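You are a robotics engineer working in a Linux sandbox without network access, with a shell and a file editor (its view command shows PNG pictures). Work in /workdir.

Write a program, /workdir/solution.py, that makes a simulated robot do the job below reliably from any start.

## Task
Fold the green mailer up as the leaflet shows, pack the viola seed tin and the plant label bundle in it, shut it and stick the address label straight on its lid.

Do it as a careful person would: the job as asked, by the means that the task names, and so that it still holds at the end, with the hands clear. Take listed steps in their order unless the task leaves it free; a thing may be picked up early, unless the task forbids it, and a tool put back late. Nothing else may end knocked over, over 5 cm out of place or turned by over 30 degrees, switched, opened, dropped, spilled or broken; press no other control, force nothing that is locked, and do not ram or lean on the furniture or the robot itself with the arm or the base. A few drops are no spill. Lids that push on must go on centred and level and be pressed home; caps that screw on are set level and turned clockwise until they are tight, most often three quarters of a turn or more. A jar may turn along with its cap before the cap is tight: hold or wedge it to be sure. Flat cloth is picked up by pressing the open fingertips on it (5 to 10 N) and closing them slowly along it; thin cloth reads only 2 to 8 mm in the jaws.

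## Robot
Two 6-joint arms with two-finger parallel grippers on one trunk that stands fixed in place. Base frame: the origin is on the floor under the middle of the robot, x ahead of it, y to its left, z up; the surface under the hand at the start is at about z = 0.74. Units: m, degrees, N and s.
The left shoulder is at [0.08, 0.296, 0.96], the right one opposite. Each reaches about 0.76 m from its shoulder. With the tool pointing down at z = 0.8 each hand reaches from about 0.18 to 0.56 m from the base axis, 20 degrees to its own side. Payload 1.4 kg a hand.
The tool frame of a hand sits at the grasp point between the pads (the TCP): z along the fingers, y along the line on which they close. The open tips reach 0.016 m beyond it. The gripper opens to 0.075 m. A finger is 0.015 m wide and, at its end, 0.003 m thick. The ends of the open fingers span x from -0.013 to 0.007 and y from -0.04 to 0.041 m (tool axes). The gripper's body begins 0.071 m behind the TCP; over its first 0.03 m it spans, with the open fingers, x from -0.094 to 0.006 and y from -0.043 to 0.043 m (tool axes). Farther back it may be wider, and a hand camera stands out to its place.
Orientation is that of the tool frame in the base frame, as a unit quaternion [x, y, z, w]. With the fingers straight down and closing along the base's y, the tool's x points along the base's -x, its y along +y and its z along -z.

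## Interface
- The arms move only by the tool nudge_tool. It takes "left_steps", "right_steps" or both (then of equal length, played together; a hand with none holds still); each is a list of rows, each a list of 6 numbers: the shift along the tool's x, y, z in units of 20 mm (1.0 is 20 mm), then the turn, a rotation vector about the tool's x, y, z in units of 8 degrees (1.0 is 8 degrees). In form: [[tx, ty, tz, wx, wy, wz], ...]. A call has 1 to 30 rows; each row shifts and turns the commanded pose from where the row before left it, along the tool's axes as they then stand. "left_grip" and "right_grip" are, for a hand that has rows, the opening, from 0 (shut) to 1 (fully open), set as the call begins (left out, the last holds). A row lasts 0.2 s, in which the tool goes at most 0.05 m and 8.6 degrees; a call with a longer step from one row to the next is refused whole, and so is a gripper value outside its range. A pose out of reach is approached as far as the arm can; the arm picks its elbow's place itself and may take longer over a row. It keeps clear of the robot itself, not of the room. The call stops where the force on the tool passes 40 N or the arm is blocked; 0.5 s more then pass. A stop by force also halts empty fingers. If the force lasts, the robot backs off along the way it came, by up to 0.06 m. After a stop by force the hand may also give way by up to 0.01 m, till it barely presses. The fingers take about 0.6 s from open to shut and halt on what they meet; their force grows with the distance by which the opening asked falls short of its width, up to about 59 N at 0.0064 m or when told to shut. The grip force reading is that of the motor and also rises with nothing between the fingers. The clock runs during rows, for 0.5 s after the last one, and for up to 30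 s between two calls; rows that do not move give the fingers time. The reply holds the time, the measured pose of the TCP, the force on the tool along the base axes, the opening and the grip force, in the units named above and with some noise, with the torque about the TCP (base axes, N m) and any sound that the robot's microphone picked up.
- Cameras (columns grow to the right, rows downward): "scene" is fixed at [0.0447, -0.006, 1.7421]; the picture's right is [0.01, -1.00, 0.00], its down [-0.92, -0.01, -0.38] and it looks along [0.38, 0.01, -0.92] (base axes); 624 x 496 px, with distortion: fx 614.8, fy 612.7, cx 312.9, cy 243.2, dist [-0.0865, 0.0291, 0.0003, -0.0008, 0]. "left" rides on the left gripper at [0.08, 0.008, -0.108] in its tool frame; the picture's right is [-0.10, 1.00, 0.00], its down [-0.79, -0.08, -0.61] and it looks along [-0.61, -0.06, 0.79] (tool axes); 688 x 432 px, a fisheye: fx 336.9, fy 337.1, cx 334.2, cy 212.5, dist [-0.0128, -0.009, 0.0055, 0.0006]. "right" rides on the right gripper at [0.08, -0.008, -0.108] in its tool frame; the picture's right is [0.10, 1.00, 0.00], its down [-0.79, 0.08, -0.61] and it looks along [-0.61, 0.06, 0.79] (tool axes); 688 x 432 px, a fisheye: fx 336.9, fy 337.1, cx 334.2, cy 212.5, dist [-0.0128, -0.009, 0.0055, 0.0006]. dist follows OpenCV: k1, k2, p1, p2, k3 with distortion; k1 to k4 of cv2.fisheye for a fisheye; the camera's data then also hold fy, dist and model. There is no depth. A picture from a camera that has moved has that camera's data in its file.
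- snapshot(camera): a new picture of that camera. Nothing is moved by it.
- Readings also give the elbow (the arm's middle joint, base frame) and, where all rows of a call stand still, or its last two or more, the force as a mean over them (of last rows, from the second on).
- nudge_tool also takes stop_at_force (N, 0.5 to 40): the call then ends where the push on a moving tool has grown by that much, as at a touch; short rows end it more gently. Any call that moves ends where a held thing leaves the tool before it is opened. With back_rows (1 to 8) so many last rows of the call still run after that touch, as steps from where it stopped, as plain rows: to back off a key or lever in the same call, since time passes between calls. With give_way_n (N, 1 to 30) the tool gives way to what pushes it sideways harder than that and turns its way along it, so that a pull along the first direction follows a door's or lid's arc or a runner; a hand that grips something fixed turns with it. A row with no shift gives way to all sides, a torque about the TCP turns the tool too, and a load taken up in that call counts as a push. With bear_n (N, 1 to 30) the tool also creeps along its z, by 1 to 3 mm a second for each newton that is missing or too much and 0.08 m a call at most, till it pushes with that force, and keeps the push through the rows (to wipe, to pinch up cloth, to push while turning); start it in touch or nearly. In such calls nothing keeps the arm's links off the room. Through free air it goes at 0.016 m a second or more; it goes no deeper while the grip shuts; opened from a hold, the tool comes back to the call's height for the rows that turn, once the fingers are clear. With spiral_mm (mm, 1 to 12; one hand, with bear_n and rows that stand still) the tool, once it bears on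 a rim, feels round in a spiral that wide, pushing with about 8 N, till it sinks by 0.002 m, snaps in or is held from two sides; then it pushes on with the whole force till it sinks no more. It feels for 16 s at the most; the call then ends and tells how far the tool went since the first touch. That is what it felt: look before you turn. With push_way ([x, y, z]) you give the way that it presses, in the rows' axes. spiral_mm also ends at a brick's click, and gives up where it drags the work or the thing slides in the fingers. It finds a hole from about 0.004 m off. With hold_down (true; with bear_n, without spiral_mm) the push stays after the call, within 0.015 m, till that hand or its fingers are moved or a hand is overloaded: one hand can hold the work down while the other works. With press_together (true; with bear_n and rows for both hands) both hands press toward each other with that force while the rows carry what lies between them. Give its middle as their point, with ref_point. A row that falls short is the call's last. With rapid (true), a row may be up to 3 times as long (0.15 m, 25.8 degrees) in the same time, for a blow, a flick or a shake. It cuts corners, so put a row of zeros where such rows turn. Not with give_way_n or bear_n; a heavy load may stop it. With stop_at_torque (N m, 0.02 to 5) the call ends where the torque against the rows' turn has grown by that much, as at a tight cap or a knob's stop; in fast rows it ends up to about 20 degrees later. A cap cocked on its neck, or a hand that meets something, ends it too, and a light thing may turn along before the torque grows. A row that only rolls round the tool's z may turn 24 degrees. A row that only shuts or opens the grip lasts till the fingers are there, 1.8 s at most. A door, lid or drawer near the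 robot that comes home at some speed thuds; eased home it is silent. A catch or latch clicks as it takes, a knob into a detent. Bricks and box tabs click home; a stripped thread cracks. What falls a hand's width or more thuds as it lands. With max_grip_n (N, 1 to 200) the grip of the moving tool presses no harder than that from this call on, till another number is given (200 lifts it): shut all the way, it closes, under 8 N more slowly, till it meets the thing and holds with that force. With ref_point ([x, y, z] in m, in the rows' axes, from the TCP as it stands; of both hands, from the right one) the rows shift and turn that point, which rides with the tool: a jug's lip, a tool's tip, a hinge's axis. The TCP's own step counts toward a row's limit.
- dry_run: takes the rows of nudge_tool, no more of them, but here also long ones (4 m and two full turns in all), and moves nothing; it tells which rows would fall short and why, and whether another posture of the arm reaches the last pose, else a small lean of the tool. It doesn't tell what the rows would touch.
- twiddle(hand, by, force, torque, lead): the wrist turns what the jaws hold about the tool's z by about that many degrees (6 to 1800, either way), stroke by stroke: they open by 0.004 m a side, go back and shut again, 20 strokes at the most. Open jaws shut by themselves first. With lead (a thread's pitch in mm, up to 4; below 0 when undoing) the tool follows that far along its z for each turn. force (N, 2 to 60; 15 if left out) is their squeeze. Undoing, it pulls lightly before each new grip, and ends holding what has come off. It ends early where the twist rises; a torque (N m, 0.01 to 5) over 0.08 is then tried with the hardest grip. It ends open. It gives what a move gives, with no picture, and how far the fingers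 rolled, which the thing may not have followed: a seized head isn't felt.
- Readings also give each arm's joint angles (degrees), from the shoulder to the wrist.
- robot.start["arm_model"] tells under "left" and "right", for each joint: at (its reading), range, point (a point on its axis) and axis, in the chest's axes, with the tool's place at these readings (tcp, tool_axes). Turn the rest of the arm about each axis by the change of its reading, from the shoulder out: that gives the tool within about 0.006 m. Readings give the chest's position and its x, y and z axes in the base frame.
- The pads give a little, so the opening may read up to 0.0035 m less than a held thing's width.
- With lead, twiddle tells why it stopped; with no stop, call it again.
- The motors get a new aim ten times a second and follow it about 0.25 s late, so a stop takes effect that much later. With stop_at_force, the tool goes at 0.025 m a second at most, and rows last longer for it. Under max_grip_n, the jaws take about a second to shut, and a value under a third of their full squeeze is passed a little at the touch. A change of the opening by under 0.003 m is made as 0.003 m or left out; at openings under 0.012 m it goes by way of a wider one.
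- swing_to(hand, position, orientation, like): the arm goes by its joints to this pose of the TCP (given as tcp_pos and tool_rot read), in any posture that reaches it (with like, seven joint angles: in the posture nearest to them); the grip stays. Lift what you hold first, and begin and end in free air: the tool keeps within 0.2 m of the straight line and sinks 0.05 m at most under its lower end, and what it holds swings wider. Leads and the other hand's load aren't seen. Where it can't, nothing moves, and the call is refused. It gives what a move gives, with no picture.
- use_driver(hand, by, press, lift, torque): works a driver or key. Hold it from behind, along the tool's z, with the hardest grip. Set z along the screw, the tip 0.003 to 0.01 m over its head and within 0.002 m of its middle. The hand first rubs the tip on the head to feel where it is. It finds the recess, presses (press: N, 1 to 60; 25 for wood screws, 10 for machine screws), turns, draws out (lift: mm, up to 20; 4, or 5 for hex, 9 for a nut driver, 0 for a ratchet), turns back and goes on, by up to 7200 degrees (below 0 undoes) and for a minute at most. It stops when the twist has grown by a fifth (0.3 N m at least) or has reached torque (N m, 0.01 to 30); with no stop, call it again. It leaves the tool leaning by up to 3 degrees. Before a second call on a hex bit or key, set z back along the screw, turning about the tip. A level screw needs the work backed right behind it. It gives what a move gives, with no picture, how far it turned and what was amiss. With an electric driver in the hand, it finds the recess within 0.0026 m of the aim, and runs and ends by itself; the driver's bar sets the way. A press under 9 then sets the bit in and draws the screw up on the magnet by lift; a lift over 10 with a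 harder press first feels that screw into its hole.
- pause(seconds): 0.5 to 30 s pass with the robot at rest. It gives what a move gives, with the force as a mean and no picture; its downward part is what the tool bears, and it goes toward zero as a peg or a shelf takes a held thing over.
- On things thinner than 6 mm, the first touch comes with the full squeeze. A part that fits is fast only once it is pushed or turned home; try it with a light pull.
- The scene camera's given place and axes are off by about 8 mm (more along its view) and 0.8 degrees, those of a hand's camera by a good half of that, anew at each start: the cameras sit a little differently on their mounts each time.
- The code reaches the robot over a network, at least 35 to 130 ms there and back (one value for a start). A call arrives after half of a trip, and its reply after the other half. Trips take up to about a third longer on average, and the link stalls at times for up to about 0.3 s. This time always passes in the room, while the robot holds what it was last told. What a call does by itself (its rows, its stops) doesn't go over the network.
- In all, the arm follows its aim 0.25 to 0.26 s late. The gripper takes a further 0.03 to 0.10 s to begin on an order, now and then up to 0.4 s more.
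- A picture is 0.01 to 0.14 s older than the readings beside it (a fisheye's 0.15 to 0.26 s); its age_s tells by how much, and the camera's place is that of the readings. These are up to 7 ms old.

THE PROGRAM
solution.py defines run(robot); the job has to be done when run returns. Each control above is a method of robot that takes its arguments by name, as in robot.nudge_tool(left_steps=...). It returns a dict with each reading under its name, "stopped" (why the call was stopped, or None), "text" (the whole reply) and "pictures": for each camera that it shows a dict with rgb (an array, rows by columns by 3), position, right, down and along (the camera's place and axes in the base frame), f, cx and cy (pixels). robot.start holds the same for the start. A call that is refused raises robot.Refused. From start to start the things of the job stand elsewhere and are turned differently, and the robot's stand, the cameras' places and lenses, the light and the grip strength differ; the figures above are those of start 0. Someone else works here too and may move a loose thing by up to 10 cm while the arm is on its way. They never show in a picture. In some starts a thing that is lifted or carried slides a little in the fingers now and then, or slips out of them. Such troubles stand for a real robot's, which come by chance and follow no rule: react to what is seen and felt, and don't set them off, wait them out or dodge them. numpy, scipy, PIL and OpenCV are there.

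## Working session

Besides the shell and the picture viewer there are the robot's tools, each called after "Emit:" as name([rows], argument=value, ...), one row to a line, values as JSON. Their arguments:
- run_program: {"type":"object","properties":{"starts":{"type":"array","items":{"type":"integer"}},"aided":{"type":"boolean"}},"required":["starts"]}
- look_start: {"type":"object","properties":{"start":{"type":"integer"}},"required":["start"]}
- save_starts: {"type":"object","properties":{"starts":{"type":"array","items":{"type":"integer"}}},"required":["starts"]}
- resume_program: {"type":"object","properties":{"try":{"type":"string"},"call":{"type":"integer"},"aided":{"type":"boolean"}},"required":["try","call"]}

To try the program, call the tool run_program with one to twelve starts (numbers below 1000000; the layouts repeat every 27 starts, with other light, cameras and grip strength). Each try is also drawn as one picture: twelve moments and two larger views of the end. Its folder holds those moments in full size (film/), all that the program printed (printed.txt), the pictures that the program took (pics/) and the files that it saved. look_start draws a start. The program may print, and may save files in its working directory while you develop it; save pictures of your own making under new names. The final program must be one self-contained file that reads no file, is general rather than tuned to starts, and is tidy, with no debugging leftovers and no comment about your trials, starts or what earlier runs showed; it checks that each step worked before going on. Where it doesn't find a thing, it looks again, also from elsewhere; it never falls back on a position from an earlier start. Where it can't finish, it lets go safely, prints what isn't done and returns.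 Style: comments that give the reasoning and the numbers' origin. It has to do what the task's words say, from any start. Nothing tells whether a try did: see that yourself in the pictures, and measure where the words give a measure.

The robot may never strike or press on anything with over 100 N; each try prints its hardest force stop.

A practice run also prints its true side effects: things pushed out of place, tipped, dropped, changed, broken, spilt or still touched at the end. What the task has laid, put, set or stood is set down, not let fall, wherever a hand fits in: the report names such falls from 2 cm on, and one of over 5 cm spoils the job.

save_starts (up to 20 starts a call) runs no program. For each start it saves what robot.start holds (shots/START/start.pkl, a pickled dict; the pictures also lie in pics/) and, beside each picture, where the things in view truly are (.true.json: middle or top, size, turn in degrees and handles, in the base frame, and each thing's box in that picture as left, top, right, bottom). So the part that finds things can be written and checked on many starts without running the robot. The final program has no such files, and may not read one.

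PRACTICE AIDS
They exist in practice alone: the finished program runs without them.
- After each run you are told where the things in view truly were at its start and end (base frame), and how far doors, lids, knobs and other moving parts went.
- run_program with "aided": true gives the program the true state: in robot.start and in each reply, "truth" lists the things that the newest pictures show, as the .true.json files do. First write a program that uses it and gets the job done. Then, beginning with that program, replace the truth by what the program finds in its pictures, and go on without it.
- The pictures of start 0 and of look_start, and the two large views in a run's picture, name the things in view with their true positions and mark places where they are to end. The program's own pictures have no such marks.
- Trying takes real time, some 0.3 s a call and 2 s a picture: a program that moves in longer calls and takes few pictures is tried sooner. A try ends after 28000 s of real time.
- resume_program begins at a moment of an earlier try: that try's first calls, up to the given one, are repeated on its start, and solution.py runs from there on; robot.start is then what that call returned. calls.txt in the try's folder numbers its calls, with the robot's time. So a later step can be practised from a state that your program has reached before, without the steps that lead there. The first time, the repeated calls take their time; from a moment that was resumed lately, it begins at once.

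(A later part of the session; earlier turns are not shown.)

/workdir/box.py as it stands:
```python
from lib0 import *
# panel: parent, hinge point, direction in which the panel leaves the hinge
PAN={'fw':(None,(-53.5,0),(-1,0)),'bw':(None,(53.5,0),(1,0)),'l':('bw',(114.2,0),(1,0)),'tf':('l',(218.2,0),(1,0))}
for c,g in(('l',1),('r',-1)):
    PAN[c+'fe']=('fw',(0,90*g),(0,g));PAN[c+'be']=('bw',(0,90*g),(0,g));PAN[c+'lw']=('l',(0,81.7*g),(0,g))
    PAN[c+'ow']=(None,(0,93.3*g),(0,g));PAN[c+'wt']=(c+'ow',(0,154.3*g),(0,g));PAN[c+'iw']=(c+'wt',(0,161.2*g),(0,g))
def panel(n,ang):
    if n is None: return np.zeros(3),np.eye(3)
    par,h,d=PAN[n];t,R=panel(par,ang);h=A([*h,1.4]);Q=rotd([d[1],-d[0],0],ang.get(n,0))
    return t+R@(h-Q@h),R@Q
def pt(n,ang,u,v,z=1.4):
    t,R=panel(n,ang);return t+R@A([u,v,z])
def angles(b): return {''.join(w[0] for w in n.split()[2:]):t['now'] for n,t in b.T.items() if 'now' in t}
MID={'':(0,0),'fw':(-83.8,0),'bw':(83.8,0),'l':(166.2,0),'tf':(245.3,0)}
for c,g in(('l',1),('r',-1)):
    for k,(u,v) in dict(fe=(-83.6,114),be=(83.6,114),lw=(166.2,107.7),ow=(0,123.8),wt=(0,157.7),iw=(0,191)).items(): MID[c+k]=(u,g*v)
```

```bash
cd /workdir && ls && wc -l src/*.py && cat mk.sh && cat harness.py && cat last.sh
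```

```text
__pycache__
box.py
cal1.py
cal2.py
cal3.py
d1.py
d2.py
dev.py
exp
fit0.py
fr.py
fr2.py
g1.py
g10.py
g11.py
g12.py
g13.py
g14.py
g15.py
g16.py
g17.py
g18.py
g19.py
g2.py
g20.py
g21.py
g22.py
g3.py
g4.py
g5.py
g6.py
g7.py
g8.py
g9.py
geo.py
geo2.py
hand.py
harness.py
last.sh
lg.sh
lib0.py
lib1.py
m1.py
m2.py
m3.py
m4.py
m5.py
main.py
mk.sh
mont.py
old
pics
pipe.py
pl.py
pv.py
reh.py
runs
shots
show.py
solution.py
src
start0
sv.py
sv1.py
sv2.py
sv3.py
sv4.py
sv5.py
t1.py
t2.py
t3.py
t4.py
t5.py
tc.py
tk.py
tk1.py
tv.py
tv2.py
v
vu.py
  189 src/1_base.py
  215 src/2_vision.py
  199 src/3_arm.py
  279 src/4_rig.py
   84 src/5_watch.py
  154 src/6_survey.py
  390 src/7_fold.py
  204 src/8_pack.py
   72 src/9_label.py
  164 src/A_job.py
 1950 total
cat /workdir/src/*.py > /workdir/main.py
"dev harness: logging, checkpoints, truth"
import sys,os,pickle,time,traceback,numpy as np
sys.path.insert(0,'/workdir')
import main
from main import *
np.set_printoptions(suppress=True,linewidth=200,precision=1)
SHORT={'fw':'front','bw':'back','l':'lid','tf':'tuck'}
for c,s in(('l',''),('r','_r')):
    for k,v in dict(fe='front_ear',be='back_ear',lw='wing',ow='outer',wt='top',iw='inner').items(): SHORT[c+k]=v+s
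LONG={v:k for k,v in SHORT.items()}
import box
MID={SHORT.get(k,'floor'):v for k,v in box.MID.items()}
def brief(an,low=2.5): return ' '.join(f'{LONG[k]}={v:.0f}' for k,v in an.items() if abs(v)>=low)
class Spy:
    def __init__(s,robot):
        s.robot=robot;s.start=robot.start;s.Refused=robot.Refused;s.n=0;s.T={};s.age={};s.f=open('log.txt','w');s.logs=[];s.upd(robot.start);s.clock=0;s.looks=[]
    def say(s,*a): print(*a,file=s.f,flush=True)
    def upd(s,r):
        for t in r.get('truth',[]): s.T[t['name']]=t;s.age[t['name']]=s.n
    def __getattr__(s,name):
        def f(**k):
            try: r=getattr(s.robot,name)(**k)
            except s.robot.Refused as e: s.n+=1;s.say('  ! refused',s.n,name,str(e)[:150]);raise
            s.n+=1
            if name=='snapshot': s.upd(r)
            s.clock=r.get('clock',s.clock)
            for l in r['text'].split('\n'):
                if any(w in l for w in('heard','reach','short','stopped','leant','thud')): s.say('  !',s.n,l[:130])
            s.logs.append((name,k,{a:b for a,b in r.items() if a!='pictures'},s.n));return r
        return f
    def mailer(s,prior,age=3):
        "true mailer from the middles of its panels; unseen creases keep the prior"
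        an=dict(prior.angles);obs={};known=set()
        for n,t in s.T.items():
            if s.n-s.age[n]<age and n.startswith('green mailer') and 'inside' not in n and 'centre' in t:
                k=SHORT.get(''.join(w[0] for w in n.split()[2:]),'floor');obs[k]=np.array(t['centre'])*1000
                if 'now' in t: an[k]=t['now'];known.add(k)
        if len(obs)<2: return prior,known
        free=[k for k in CREASES if k not in known];a0=np.array([an[k] for k in free],float)
        def res(x):
            a=dict(an,**dict(zip(free,x[3:])));o,R=flat_frame(*x[:3])
            return np.r_[np.concatenate([R@spot(k,*MID[k],**a)+o-p for k,p in obs.items()]),(x[3:]-a0)*0.01]
        x=least_squares(res,np.r_[prior.pose,a0]).x
        return Mailer(x[:3],dict(an,**dict(zip(free,x[3:])))),known
def slim(p):
    "a picture small enough to keep"
    q=Picture.__new__(Picture);q.__dict__.update({k:v for k,v in p.__dict__.items() if k in('focal','middle','fisheye','lens','eye','axes','told','table_colour')})
    return dict(q.__dict__,raw=cv2.imencode('.png',p.raw)[1],arm=p.arm.name if p.arm else None)
def unslim(d):
    p=Picture(dict(f=d['focal'][0],fy=d['focal'][1],cx=d['middle'][0],cy=d['middle'][1],model='fisheye' if d['fisheye'] else '',dist=d['lens'],position=d['eye']/1000,right=d['axes'][:,0],down=d['axes'][:,1],along=d['axes'][:,2],rgb=cv2.imdecode(d['raw'],1)),d['table_colour'])
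    p.raw=cv2.imdecode(d['raw'],1);p.arm=d['arm'];return p
def dev(cls,cheat=True,marks=True):
    class Dev(cls):
        def picture(s,camera,shot=None):
            shot=shot or s.call('snapshot',camera=camera)['pictures'][camera]
            p=super().picture(camera,shot);p.raw=shot['rgb'];return p
        def true(s,age=3):
            s.truth,s.known=s.robot.mailer(getattr(s,'truth',s.mailer),age);return s.truth
        def track(s,pictures,spans):
            true=s.true(len(pictures));prior=s.mailer;t=time.time()
            m=true if cheat else super().track(pictures,spans)
            s.robot.looks.append(dict(n=s.robot.n,pictures=[slim(p) for p in pictures],spans=spans,prior=(prior.pose,prior.angles),true=(true.pose,true.angles),known=s.known,got=(m.pose,m.angles),locked=set(s.locked)))
            if not hasattr(s,'bias'): s.bias=m.pose-true.pose
            e=m.pose-true.pose-s.bias;bad=' '.join(f'{LONG[k]}={m.angles[k]:.0f}({true.angles[k]:.0f})' for k in CREASES if k in s.known and k not in s.locked and abs(m.angles[k]-true.angles[k])>6)
            s.robot.say(s.robot.n,'LOOK',np.round(m.pose).astype(int),s.changed(m.angles),*(['POSE',e] if norm(e*[1,1,2])>3.5 else []),*(['ERR',bad] if bad else []),*([f'ex {x:.2f}'] if (x:=explained(m,pictures))<0.85 else []))
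            return m
        def true_frame(s,name,z=TABLE_Z):
            t=s.robot.T[name];c=np.array(t['centre'])*1000
            return flat_frame(c[0],c[1],t['yaw']+(0 if t['size'][0]>t['size'][1] else 90),z)
        def tell(s,*names):
            o,ax=s.true().frame
            for n in names:
                t=s.robot.T[n];s.robot.say('     ',n,(np.array(t['centre'])*1000-o)@ax,'yaw',round(t['yaw']-s.truth.pose[2],1),'tilt',t['tilt'],'age',s.robot.n-s.robot.age[n])
        def changed(s,an):
            old=getattr(s,'said',{});new={k:v for k,v in an.items() if abs(v-old.get(k,0))>=2.5};s.said={**old,**new}
            return brief(new,0)
        def mark(s,tag):
            if not marks: return
            s.robot.snapshot(camera='scene');t=s.true(1);b=getattr(s,'bias',np.zeros(3));d=s.mailer.frame[1].T@(t.frame[0]+b*[1,1,0]-s.mailer.frame[0])
            hands=' '.join(f"{a.name[0].upper()}{np.round(s.at(a)).astype(int)}{np.round(s.at(a)-s.aimed_at(a)).astype(int)}g{a.gap:.1f}" for a in s.arms if s.at(a)[1]<185 or s.at(a)[2]<100)
            s.robot.say(s.robot.n,' ',tag,s.changed({k:t.angles[k] for k in s.known}),'| d',np.round(d[:2]),round(t.pose[2]+b[2]-s.mailer.pose[2]),hands)
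    return Dev
def save(job,name):
    d={k:v for k,v in job.__dict__.items() if k!='robot' and not callable(v)}
    pickle.dump((d,job.robot.n),open(f'{name}.ck','wb'));job.robot.say('== checkpoint',name,'call',job.robot.n,'clock',job.robot.clock)
def load(cls,robot,f):
    import glob
    job=cls.__new__(cls);d,n=pickle.load(open(glob.glob(f)[0],'rb'));job.__dict__.update(d);job.robot=robot;robot.n=n;return job
def guard(spy,f):
    try: f()
    except Exception: spy.say(traceback.format_exc()[-700:])
    finally: pickle.dump(spy.logs,open('logs.pkl','wb'));pickle.dump(spy.looks,open('looks.pkl','wb'))
ls -d /workdir/runs/* | sort | tail -${1:-1} | head -1
```

```bash
cd /workdir && cat src/1_base.py src/2_vision.py
```

```text
"""Fold the green mailer, pack it, shut it and label it.

Lengths are in mm, forces in N and angles in degrees; only joint angles are in radians.

The mailer's frame has its origin under the middle of the floor panel, u toward the lid,
v to the left and z up. Every motion is written once, for the left hand in that frame, and
is mirrored in v for the right hand.
"""
import re
from collections import namedtuple
from copy import copy
from functools import partial

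import cv2
import numpy as np
from scipy.ndimage import binary_opening, binary_propagation, distance_transform_edt, map_coordinates
from scipy.optimize import least_squares
from scipy.spatial.transform import Rotation

X, Y, Z = np.eye(3)
MIRROR = np.diag([1.0, -1.0, 1.0])
DOWN = np.diag([-1.0, 1.0, -1.0])  # fingers down, closing along v, camera toward the robot
TABLE_Z = 740.0


class Trouble(Exception):
    """A step did not go as meant."""


# ---------------------------------------------------------------------------- geometry

def vec(*values):
    return np.array(values, float)


def norm(v):
    return np.linalg.norm(v, axis=-1)


def unit(v):
    v = np.asarray(v, float)
    return v / (norm(v)[..., None] + 1e-12)


def rotation(rotvec):
    x, y, z = rotvec
    angle = np.sqrt(x * x + y * y + z * z) + 1e-12
    k = np.array([[0, -z, y], [z, 0, -x], [-y, x, 0]]) / angle
    return np.eye(3) + np.sin(angle) * k + (1 - np.cos(angle)) * k @ k


def rotvec_of(matrix):
    return Rotation.from_matrix(matrix).as_rotvec()


def about(axis, degrees):
    return rotation(axis * np.radians(degrees))


def flat_frame(x, y, yaw, z=TABLE_Z):
    """Origin and axes of something that lies level."""
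    return vec(x, y, z), about(Z, yaw)


def grid(*ticks):
    return np.stack(np.meshgrid(*ticks, indexing='ij'), -1).reshape(-1, len(ticks)).astype(float)


def leaning(along_u, along_v, yaw=0):
    """Tool down, turned by yaw, its fingers then swung toward +u and +v by these angles."""
    return rotation(np.radians([along_v, -along_u, 0])) @ about(Z, yaw) @ DOWN


def pointing(fingers, closing):
    """Tool with its fingers along one direction, closing as nearly as can be along the other."""
    z = unit(fingers)
    y = unit(closing - z * (closing @ z))
    return np.stack([np.cross(y, z), y, z], 1)


# ---------------------------------------------------------------------------- the mailer

THICKNESS = 2.8
FLOOR_U, FLOOR_V = 53.5, 93.3  # the creases round the floor
LID_U, TUCK_U = 114.2, 218.2  # where lid and tuck flap begin
EAR_V, WING_V = 90.0, 81.7  # where ears and lid wings begin
INNER_V, RIM_V = 161.2, 219.0  # where the inner side wall begins and ends

Panel = namedtuple('Panel', 'parent crease outward outline')


def build_panels():
    """The flat blank, as measured in rectified pictures. The right half's names end in _r."""
    def whole(*left):
        return list(left) + [(u, -v) for u, v in reversed(left)]

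    panels = {
        'floor': Panel(None, None, None, whole((FLOOR_U, FLOOR_V), (-FLOOR_U, FLOOR_V))),
        'front': Panel('floor', -FLOOR_U * X, -X, whole((-FLOOR_U, EAR_V), (-113.5, EAR_V))),
        'back': Panel('floor', FLOOR_U * X, X, whole((LID_U, EAR_V), (FLOOR_U, EAR_V))),
        'lid': Panel('back', LID_U * X, X, whole((TUCK_U, WING_V), (LID_U, WING_V))),
        'tuck': Panel('lid', TUCK_U * X, X, whole((272.4, 58), (267, 72), (254, 77), (TUCK_U, 77))),
    }
    ear = [(56, EAR_V), (111.5, EAR_V), (110, 114), (95.5, 138), (56, 138)]
    sides = {
        'front_ear': ('front', EAR_V, [(-u, v) for u, v in reversed(ear)]),
        'back_ear': ('back', EAR_V, ear),
        'wing': ('lid', WING_V, [(117, WING_V), (210.5, WING_V), (192.5, 133.7), (160, 133.7),
                                 (141.5, 120.5), (125, 103.5), (117.5, 90)]),
        'outer': ('floor', FLOOR_V, [(-54.7, FLOOR_V), (54.7, FLOOR_V), (54.7, 154.3), (-54.7, 154.3)]),
        'top': ('outer', 154.3, [(-50.3, 154.3), (50.3, 154.3), (50.3, INNER_V), (-50.3, INNER_V)]),
        'inner': ('top', INNER_V, [(-50.3, INNER_V), (50.3, INNER_V), (47.5, RIM_V), (-47.5, RIM_V)]),
    }
    for name, (parent, v, outline) in sides.items():
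        panels[name] = Panel(parent, v * Y, Y, outline)
        panels[name + '_r'] = Panel(parent + '_r' if parent in sides else parent, -v * Y, -Y,
                                    [(a, -b) for a, b in reversed(outline)])
    return panels


PANELS = build_panels()
NAMES = list(PANELS)
CREASES = NAMES[1:]


def lineage(name):
    return [] if name is None else lineage(PANELS[name].parent) + [name]


def folded(name, angles):
    """The shift and turn that take a panel from the flat blank to its folded place."""
    panel = PANELS[name]
    if panel.parent is None:
        return np.zeros(3), np.eye(3)
    shift, turn = folded(panel.parent, angles)
    hinge = panel.crease + THICKNESS / 2 * Z
    fold = about(vec(panel.outward[1], -panel.outward[0], 0), angles.get(name, 0))
    return shift + turn @ (hinge - fold @ hinge), turn @ fold


def spot(name, u, v, z=THICKNESS / 2, **angles):
    """Where the blank's point (u, v, z) of that panel is at these crease angles."""
    shift, turn = folded(name, angles)
    return shift + turn @ vec(u, v, z)


def facing(name, **angles):
    """The normal of the panel's inner face."""
    return folded(name, angles)[1][:, 2]


def filling(outline, spacing):
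    """Evenly spread points inside an outline."""
    corners = np.array(outline, np.float32)
    ticks = [np.arange(low + spacing / 2, high, spacing) for low, high in zip(corners.min(0), corners.max(0))]
    inside = [p for p in grid(*ticks) if cv2.pointPolygonTest(corners, tuple(p), True) > 3]
    return np.array([[*p, THICKNESS / 2] for p in inside]).reshape(-1, 3)


class Mailer:
    """Where the mailer lies and how far each crease is folded."""

    # Every outline is padded to eight edges, so that all panels fit in one array.
    EDGES = np.array([[[(*p.outline[(i + k) % len(p.outline)], THICKNESS / 2) for k in (0, 1)]
                       for i in range(8)] for p in PANELS.values()])
    DOTS = [filling(p.outline, 16) for p in PANELS.values()]
    CARRIES = {crease: np.array([crease in lineage(name) for name in NAMES]) for crease in CREASES}

    def __init__(self, pose, angles=None):
        self.pose = np.array(pose, float)  # x, y, yaw
        self.angles = {**dict.fromkeys(CREASES, 0.0), **(angles or {})}
        self.frame = origin, axes = flat_frame(*self.pose)
        places = [folded(name, self.angles) for name in NAMES]
        self.shifts = np.array([origin + axes @ shift for shift, _ in places])
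        self.turns = np.array([axes @ turn for _, turn in places])
        self.edges = self.shifts[:, None, None] + np.einsum('pij,pekj->peki', self.turns, self.EDGES)

    def with_angles(self, **angles):
        return Mailer(self.pose, {**self.angles, **angles})

    def dots(self):
        return np.vstack([shift + dots @ turn.T for shift, turn, dots in zip(self.shifts, self.turns, self.DOTS)])

    def hinge(self, crease):
        i, panel = NAMES.index(crease), PANELS[crease]
        return (self.shifts[i] + self.turns[i] @ (panel.crease + THICKNESS / 2 * Z),
                self.turns[i] @ np.cross(panel.outward, Z))


# ---------------------------------------------------------------------------- pictures

# Colours are divided by the table's, which takes out the light and the camera's cast. The card
# then reads as below, and anything grey, such as a hand, as a multiple of (1, 1.08, 1.26).
CARD_COLOUR = vec(0.39, 0.73, 0.60)
EXCESS_GREEN = vec(-0.69, 1, -0.31)  # gives zero on both table and grey, 0.275 on the card


def sample(image, pixels, outside=0.0):
    return map_coordinates(image, [pixels[..., 1], pixels[..., 0]], order=1, cval=outside)


def ridges(image, steepness):
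    """Edge points to a fraction of a pixel, with the direction in which the image rises."""
    slope = np.stack([cv2.Sobel(image, cv2.CV_32F, *d, scale=1 / 8) for d in ((1, 0), (0, 1))], -1)
    size = norm(slope)
    rows, columns = np.nonzero(size > steepness)
    pixels, uphill, here = np.c_[columns, rows].astype(float), unit(slope[rows, columns]), size[rows, columns]
    before, after = sample(size, pixels - uphill), sample(size, pixels + uphill)
    peak = (here >= before) & (here > after)
    shift = (before - after)[peak] / (before - 2 * here + after)[peak] / 2
    return pixels[peak] + shift[:, None] * uphill[peak], uphill[peak]


class Picture:
    """One picture with its camera's place; eye and axes are corrected by the calibration."""

    def __init__(self, shot, table_colour=None):
        self.focal, self.middle = vec(shot['f'], shot.get('fy', shot['f'])), vec(shot['cx'], shot['cy'])
        self.fisheye = shot.get('model') == 'fisheye'
        self.lens = np.array(shot.get('dist', np.zeros(5)), float)
        self.eye = 1000 * np.array(shot['position'], float)
        self.axes = Rotation.from_matrix(np.array([shot['right'], shot['down'], shot['along']]).T).as_matrix()
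        self.told = self.eye, self.axes
        rgb = cv2.GaussianBlur(shot['rgb'].astype(np.float32), (0, 0), 0.9)
        self.table_colour = self.guess_table_colour(rgb) if table_colour is None else table_colour
        self.rgb = (rgb / self.table_colour).astype(np.float32)
        red, green, blue = np.moveaxis(self.rgb, -1, 0)
        self.excess = (self.rgb @ EXCESS_GREEN).astype(np.float32)
        greenness, blueness = self.excess / (green + 0.08), (blue - red) / (blue + red + 0.05)
        self.card = greenness > 0.17  # half the card's
        self.table = (abs(greenness) < 0.07) & (abs(blueness) < 0.055) & (green > 0.35) & (green < 1.4)
        # Where the mailer surely is not. Pale things count only from a hand: from above they may be an arm.
        self.behind = self.table | ((green > 1.3) & ~self.card & self.fisheye)
        self.background = cv2.erode(self.behind.astype(np.uint8), np.ones((5, 5), np.uint8))
        # The leaflet's green drawings are small patches of their own.
        labels, sizes = cv2.connectedComponentsWithStats(self.card.astype(np.uint8))[1:3]
        self.mailer = self.card & (sizes[labels, cv2.CC_STAT_AREA] > (1500 if self.fisheye else 700))
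        self.outline = None

    @staticmethod
    def guess_table_colour(rgb):
        """The card is green under any cast. It suggests the table's colour, which is then sought nearby."""
        colours = rgb[::3, ::3].reshape(-1, 3) + 1
        card = colours[colours @ EXCESS_GREEN > 0.25 * colours[:, 1] + 3]
        if len(card) < 100:
            raise Trouble('no green card in view')
        guess = np.median(card, 0) / CARD_COLOUR
        for spread in (0.06, 0.04, 0.04):
            ratio = np.log(colours / guess)
            shade = ratio.mean(1)
            near = (abs(shade) < 0.3) & (norm(ratio - shade[:, None]) < spread)
            guess = np.median(colours[near], 0) if near.sum() > 100 else guess
        return guess

    def bend(self, flat):
        """The lens: ideal image coordinates (angles, in a fisheye) to real ones."""
        r2, k = (flat ** 2).sum(-1, keepdims=True), self.lens
        if self.fisheye:
            return flat * (1 + r2 * (k[0] + r2 * (k[1] + r2 * (k[2] + r2 * k[3]))))
        skew = k[[3, 2]]
        return flat * (1 + r2 * (k[0] + r2 * (k[1] + r2 * k[4])) + 2 * (flat @ skew)[..., None]) + r2 * skew

    def pixels(self, points):
        seen = (points - self.eye) @ self.axes
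        if self.fisheye:
            flat = unit(seen[..., :2]) * np.arctan2(norm(seen[..., :2]), seen[..., 2])[..., None]
        else:
            flat = seen[..., :2] / np.maximum(seen[..., 2:], 1)
        return self.bend(np.clip(flat, -1.6, 1.6)) * self.focal + self.middle

    def rays(self, pixels):
        """Unit rays in the camera's own axes."""
        flat = real = (pixels - self.middle) / self.focal
        for _ in range(8):
            flat = flat + real - self.bend(flat)
        if self.fisheye:
            angle = norm(flat)[..., None]
            return np.concatenate([unit(flat) * np.sin(angle), np.cos(angle)], -1)
        return unit(np.concatenate([flat, np.ones_like(flat[..., :1])], -1))

    def lookup(self, image, points):
        """The image's values where these points show, and zero out of view."""
        column, row = np.moveaxis(np.rint(self.pixels(points)).astype(int), -1, 0)
        inside = (column >= 0) & (column < image.shape[1]) & (row >= 0) & (row < image.shape[0])
        values = image[row * inside, column * inside]
        values[~inside] = 0
        return values

    def card_edges(self, most=450):
        """Rays through the card's edges, the direction across each, and which of them are firm.

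        Card against background is firm: it must be the mailer's outline. Card against card may be
        an edge or a shadow. Card against anything else may be a hand in front of it, and is left out.
        """
        if self.outline is None:
            card, behind = self.mailer.astype(np.float32), self.behind.astype(np.float32)
            pixels, inward = ridges(self.excess, 0.025)
            within, beyond = pixels + 2.5 * inward, pixels - 3.5 * inward
            firm = (sample(card, within) > 0.9) & (sample(behind, beyond) > 0.9) & (sample(behind, beyond - 2 * inward) > 0.5)
            folds, uphill = ridges(np.log(self.rgb[..., 1] + 0.25), 0.03)
            inner = (sample(card, folds + 4 * uphill) > 0.9) & (sample(card, folds - 4 * uphill) > 0.9)
            groups = [np.c_[pixels, inward][firm], np.c_[folds, uphill][inner]]
            groups = [g[np.linspace(0, len(g) - 1, min(len(g), most)).astype(int)] for g in groups]
            found = np.vstack(groups)
            rays = self.rays(found[:, :2])
            along = self.rays(found[:, :2] + found[:, [3, 2]] * [-1, 1])
            self.outline = rays, unit(np.cross(rays, along)), np.arange(len(found)) < len(groups[0])
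        return self.outline


Match = namedtuple('Match', 'gap normal ray depth panel firm')


def match_edges(mailer, picture, eye, axes):
    """Pair each edge point with an edge of the model; gap is how far it lies outside that edge.

    With the eye, an edge spans a plane, and a convex panel shows where a ray is inside all of its
    planes. That holds for any lens.
    """
    rays, across, firm = picture.card_edges()
    rays, across, each = rays @ axes.T, across @ axes.T, np.arange(len(rays))
    normals = mailer.turns[:, :, 2]
    ends = mailer.edges - eye
    height = (ends[:, 0, 0] * normals).sum(1)
    ends = ends - (np.sign(height)[:, None] * normals * THICKNESS / 2)[:, None, None]  # the face in view
    planes = unit(np.cross(ends[:, :, 0], ends[:, :, 1])) * -np.sign(height)[:, None, None]
    beyond = np.einsum('ni,pei->npe', rays, planes, optimize=True)
    edge, outside = beyond.argmax(2), beyond.max(2)
    # Seen edge-on, the planes leave an endless sliver: a cone round the panel cuts it off.
    corners = unit(ends[:, :, 0])
    axis = unit(corners.sum(1))
    width = np.arccos(np.einsum('pei,pi->pe', corners, axis).min(1))
    outside = np.maximum(outside, np.arccos(np.clip(rays @ axis.T, -1, 1)) - width - 0.003)
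    a, b = np.moveaxis(ends[np.arange(len(NAMES)), edge], 2, 0)
    normal = planes[np.arange(len(NAMES)), edge]
    depth = norm(np.cross(a, b)) / (norm(np.cross(rays[:, None], b - a)) + 1e-9)
    depth = np.minimum(depth, np.maximum(norm(a), norm(b)))
    gap = outside * depth
    cover = np.where(gap < -3, abs(height / (rays @ normals.T + 1e-9)), np.inf).min(1)
    hidden = depth > cover[:, None] + 6
    askew = abs(np.einsum('npi,ni->np', normal, across)) < 0.9
    loose = abs(gap) + 1000 * (hidden | askew)
    panel = np.where(firm, outside.argmin(1), loose.argmin(1))
    gap = np.where(firm | (loose[each, panel] < 1000), gap[each, panel], 1000)
    return Match(gap, normal[each, panel], rays, depth[each, panel], panel, firm)


def edge_noise(match, picture):
    """Half a pixel from the picture and 0.7 mm from the model's outline."""
    return np.hypot(0.7, 0.5 * match.depth / picture.focal[0])


Fit = namedtuple('Fit', 'mailer cameras weight')


def fit_mailer(mailer, pictures, pose_doubt, angle_doubts, camera_doubt, reaches, firm_only=False):
    """Robust Gauss-Newton on the edges for the mailer's pose, some creases and a small shift and
    turn of each camera. The doubts are the priors' spreads; reaches say from how far an edge
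    pulls in each round. weight is the inverse covariance of the unknowns, in that order.
    """
    creases = list(angle_doubts)
    first = 3 + len(creases)
    prior = 1 / np.r_[pose_doubt, list(angle_doubts.values()), np.tile(np.repeat(camera_doubt, 3), len(pictures))] ** 2
    change, start, degree = np.zeros(len(prior)), mailer, np.radians(1)
    for reach in reaches:
        weight, pull = np.diag(prior), prior * change
        cameras = change[first:].reshape(-1, 6)
        for i, (picture, camera) in enumerate(zip(pictures, cameras)):
            eye = picture.eye + camera[:3]
            m = match_edges(mailer, picture, eye, rotation(degree * camera[3:]) @ picture.axes)
            points = eye + m.ray * m.depth[:, None]
            slope = np.zeros((len(points), len(prior)))
            slope[:, :2] = -m.normal[:, :2]
            slope[:, 2] = -degree * np.cross(points - mailer.frame[0], m.normal)[:, 2]
            for k, crease in enumerate(creases):
                hinge, axis = mailer.hinge(crease)
                slope[:, 3 + k] = -degree * (np.cross(points - hinge, m.normal) @ axis) * Mailer.CARRIES[crease][m.panel]
            slope[:, first + 6 * i:first + 6 * i + 6] = np.c_[m.normal, degree * np.cross(points - eye, m.normal)]
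            noise = edge_noise(m, picture)
            scale = np.maximum(np.where(m.firm, reach, min(reach, 4)), 2 * noise)
            # Neighbouring points share their errors, so ten of them count as one.
            trust = np.where(m.firm, 0.1, 0 if firm_only else 0.04) / (1 + (m.gap / scale) ** 2) ** 2 / (scale / 2) ** 2
            weight += slope.T @ (slope * trust[:, None])
            pull += slope.T @ (trust * m.gap)
        change -= np.linalg.solve(weight, pull)
        mailer = Mailer(start.pose + change[:3],
                        {**start.angles, **{c: start.angles[c] + d for c, d in zip(creases, change[3:])}})
    return Fit(mailer, change[first:].reshape(-1, 6), weight)


def search_pose(mailer, pictures, poses):
    """Of these poses, the one that puts most of the model on card and least of it on the table."""
    origin, axes = mailer.frame
    dots = (mailer.dots()[::3] - origin) @ axes
    scores = np.zeros(len(poses))
    for picture in pictures:
        votes = picture.card.astype(np.int8) - picture.table
        for yaw in np.unique(poses[:, 2]):
            these = poses[:, 2] == yaw
            points = (dots @ about(Z, yaw).T + TABLE_Z * Z) + (poses[these] * [1, 1, 0])[:, None]
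            scores[these] += picture.lookup(votes, points).mean(1)
    return Mailer(poses[scores.argmax()], mailer.angles), scores.max()
```

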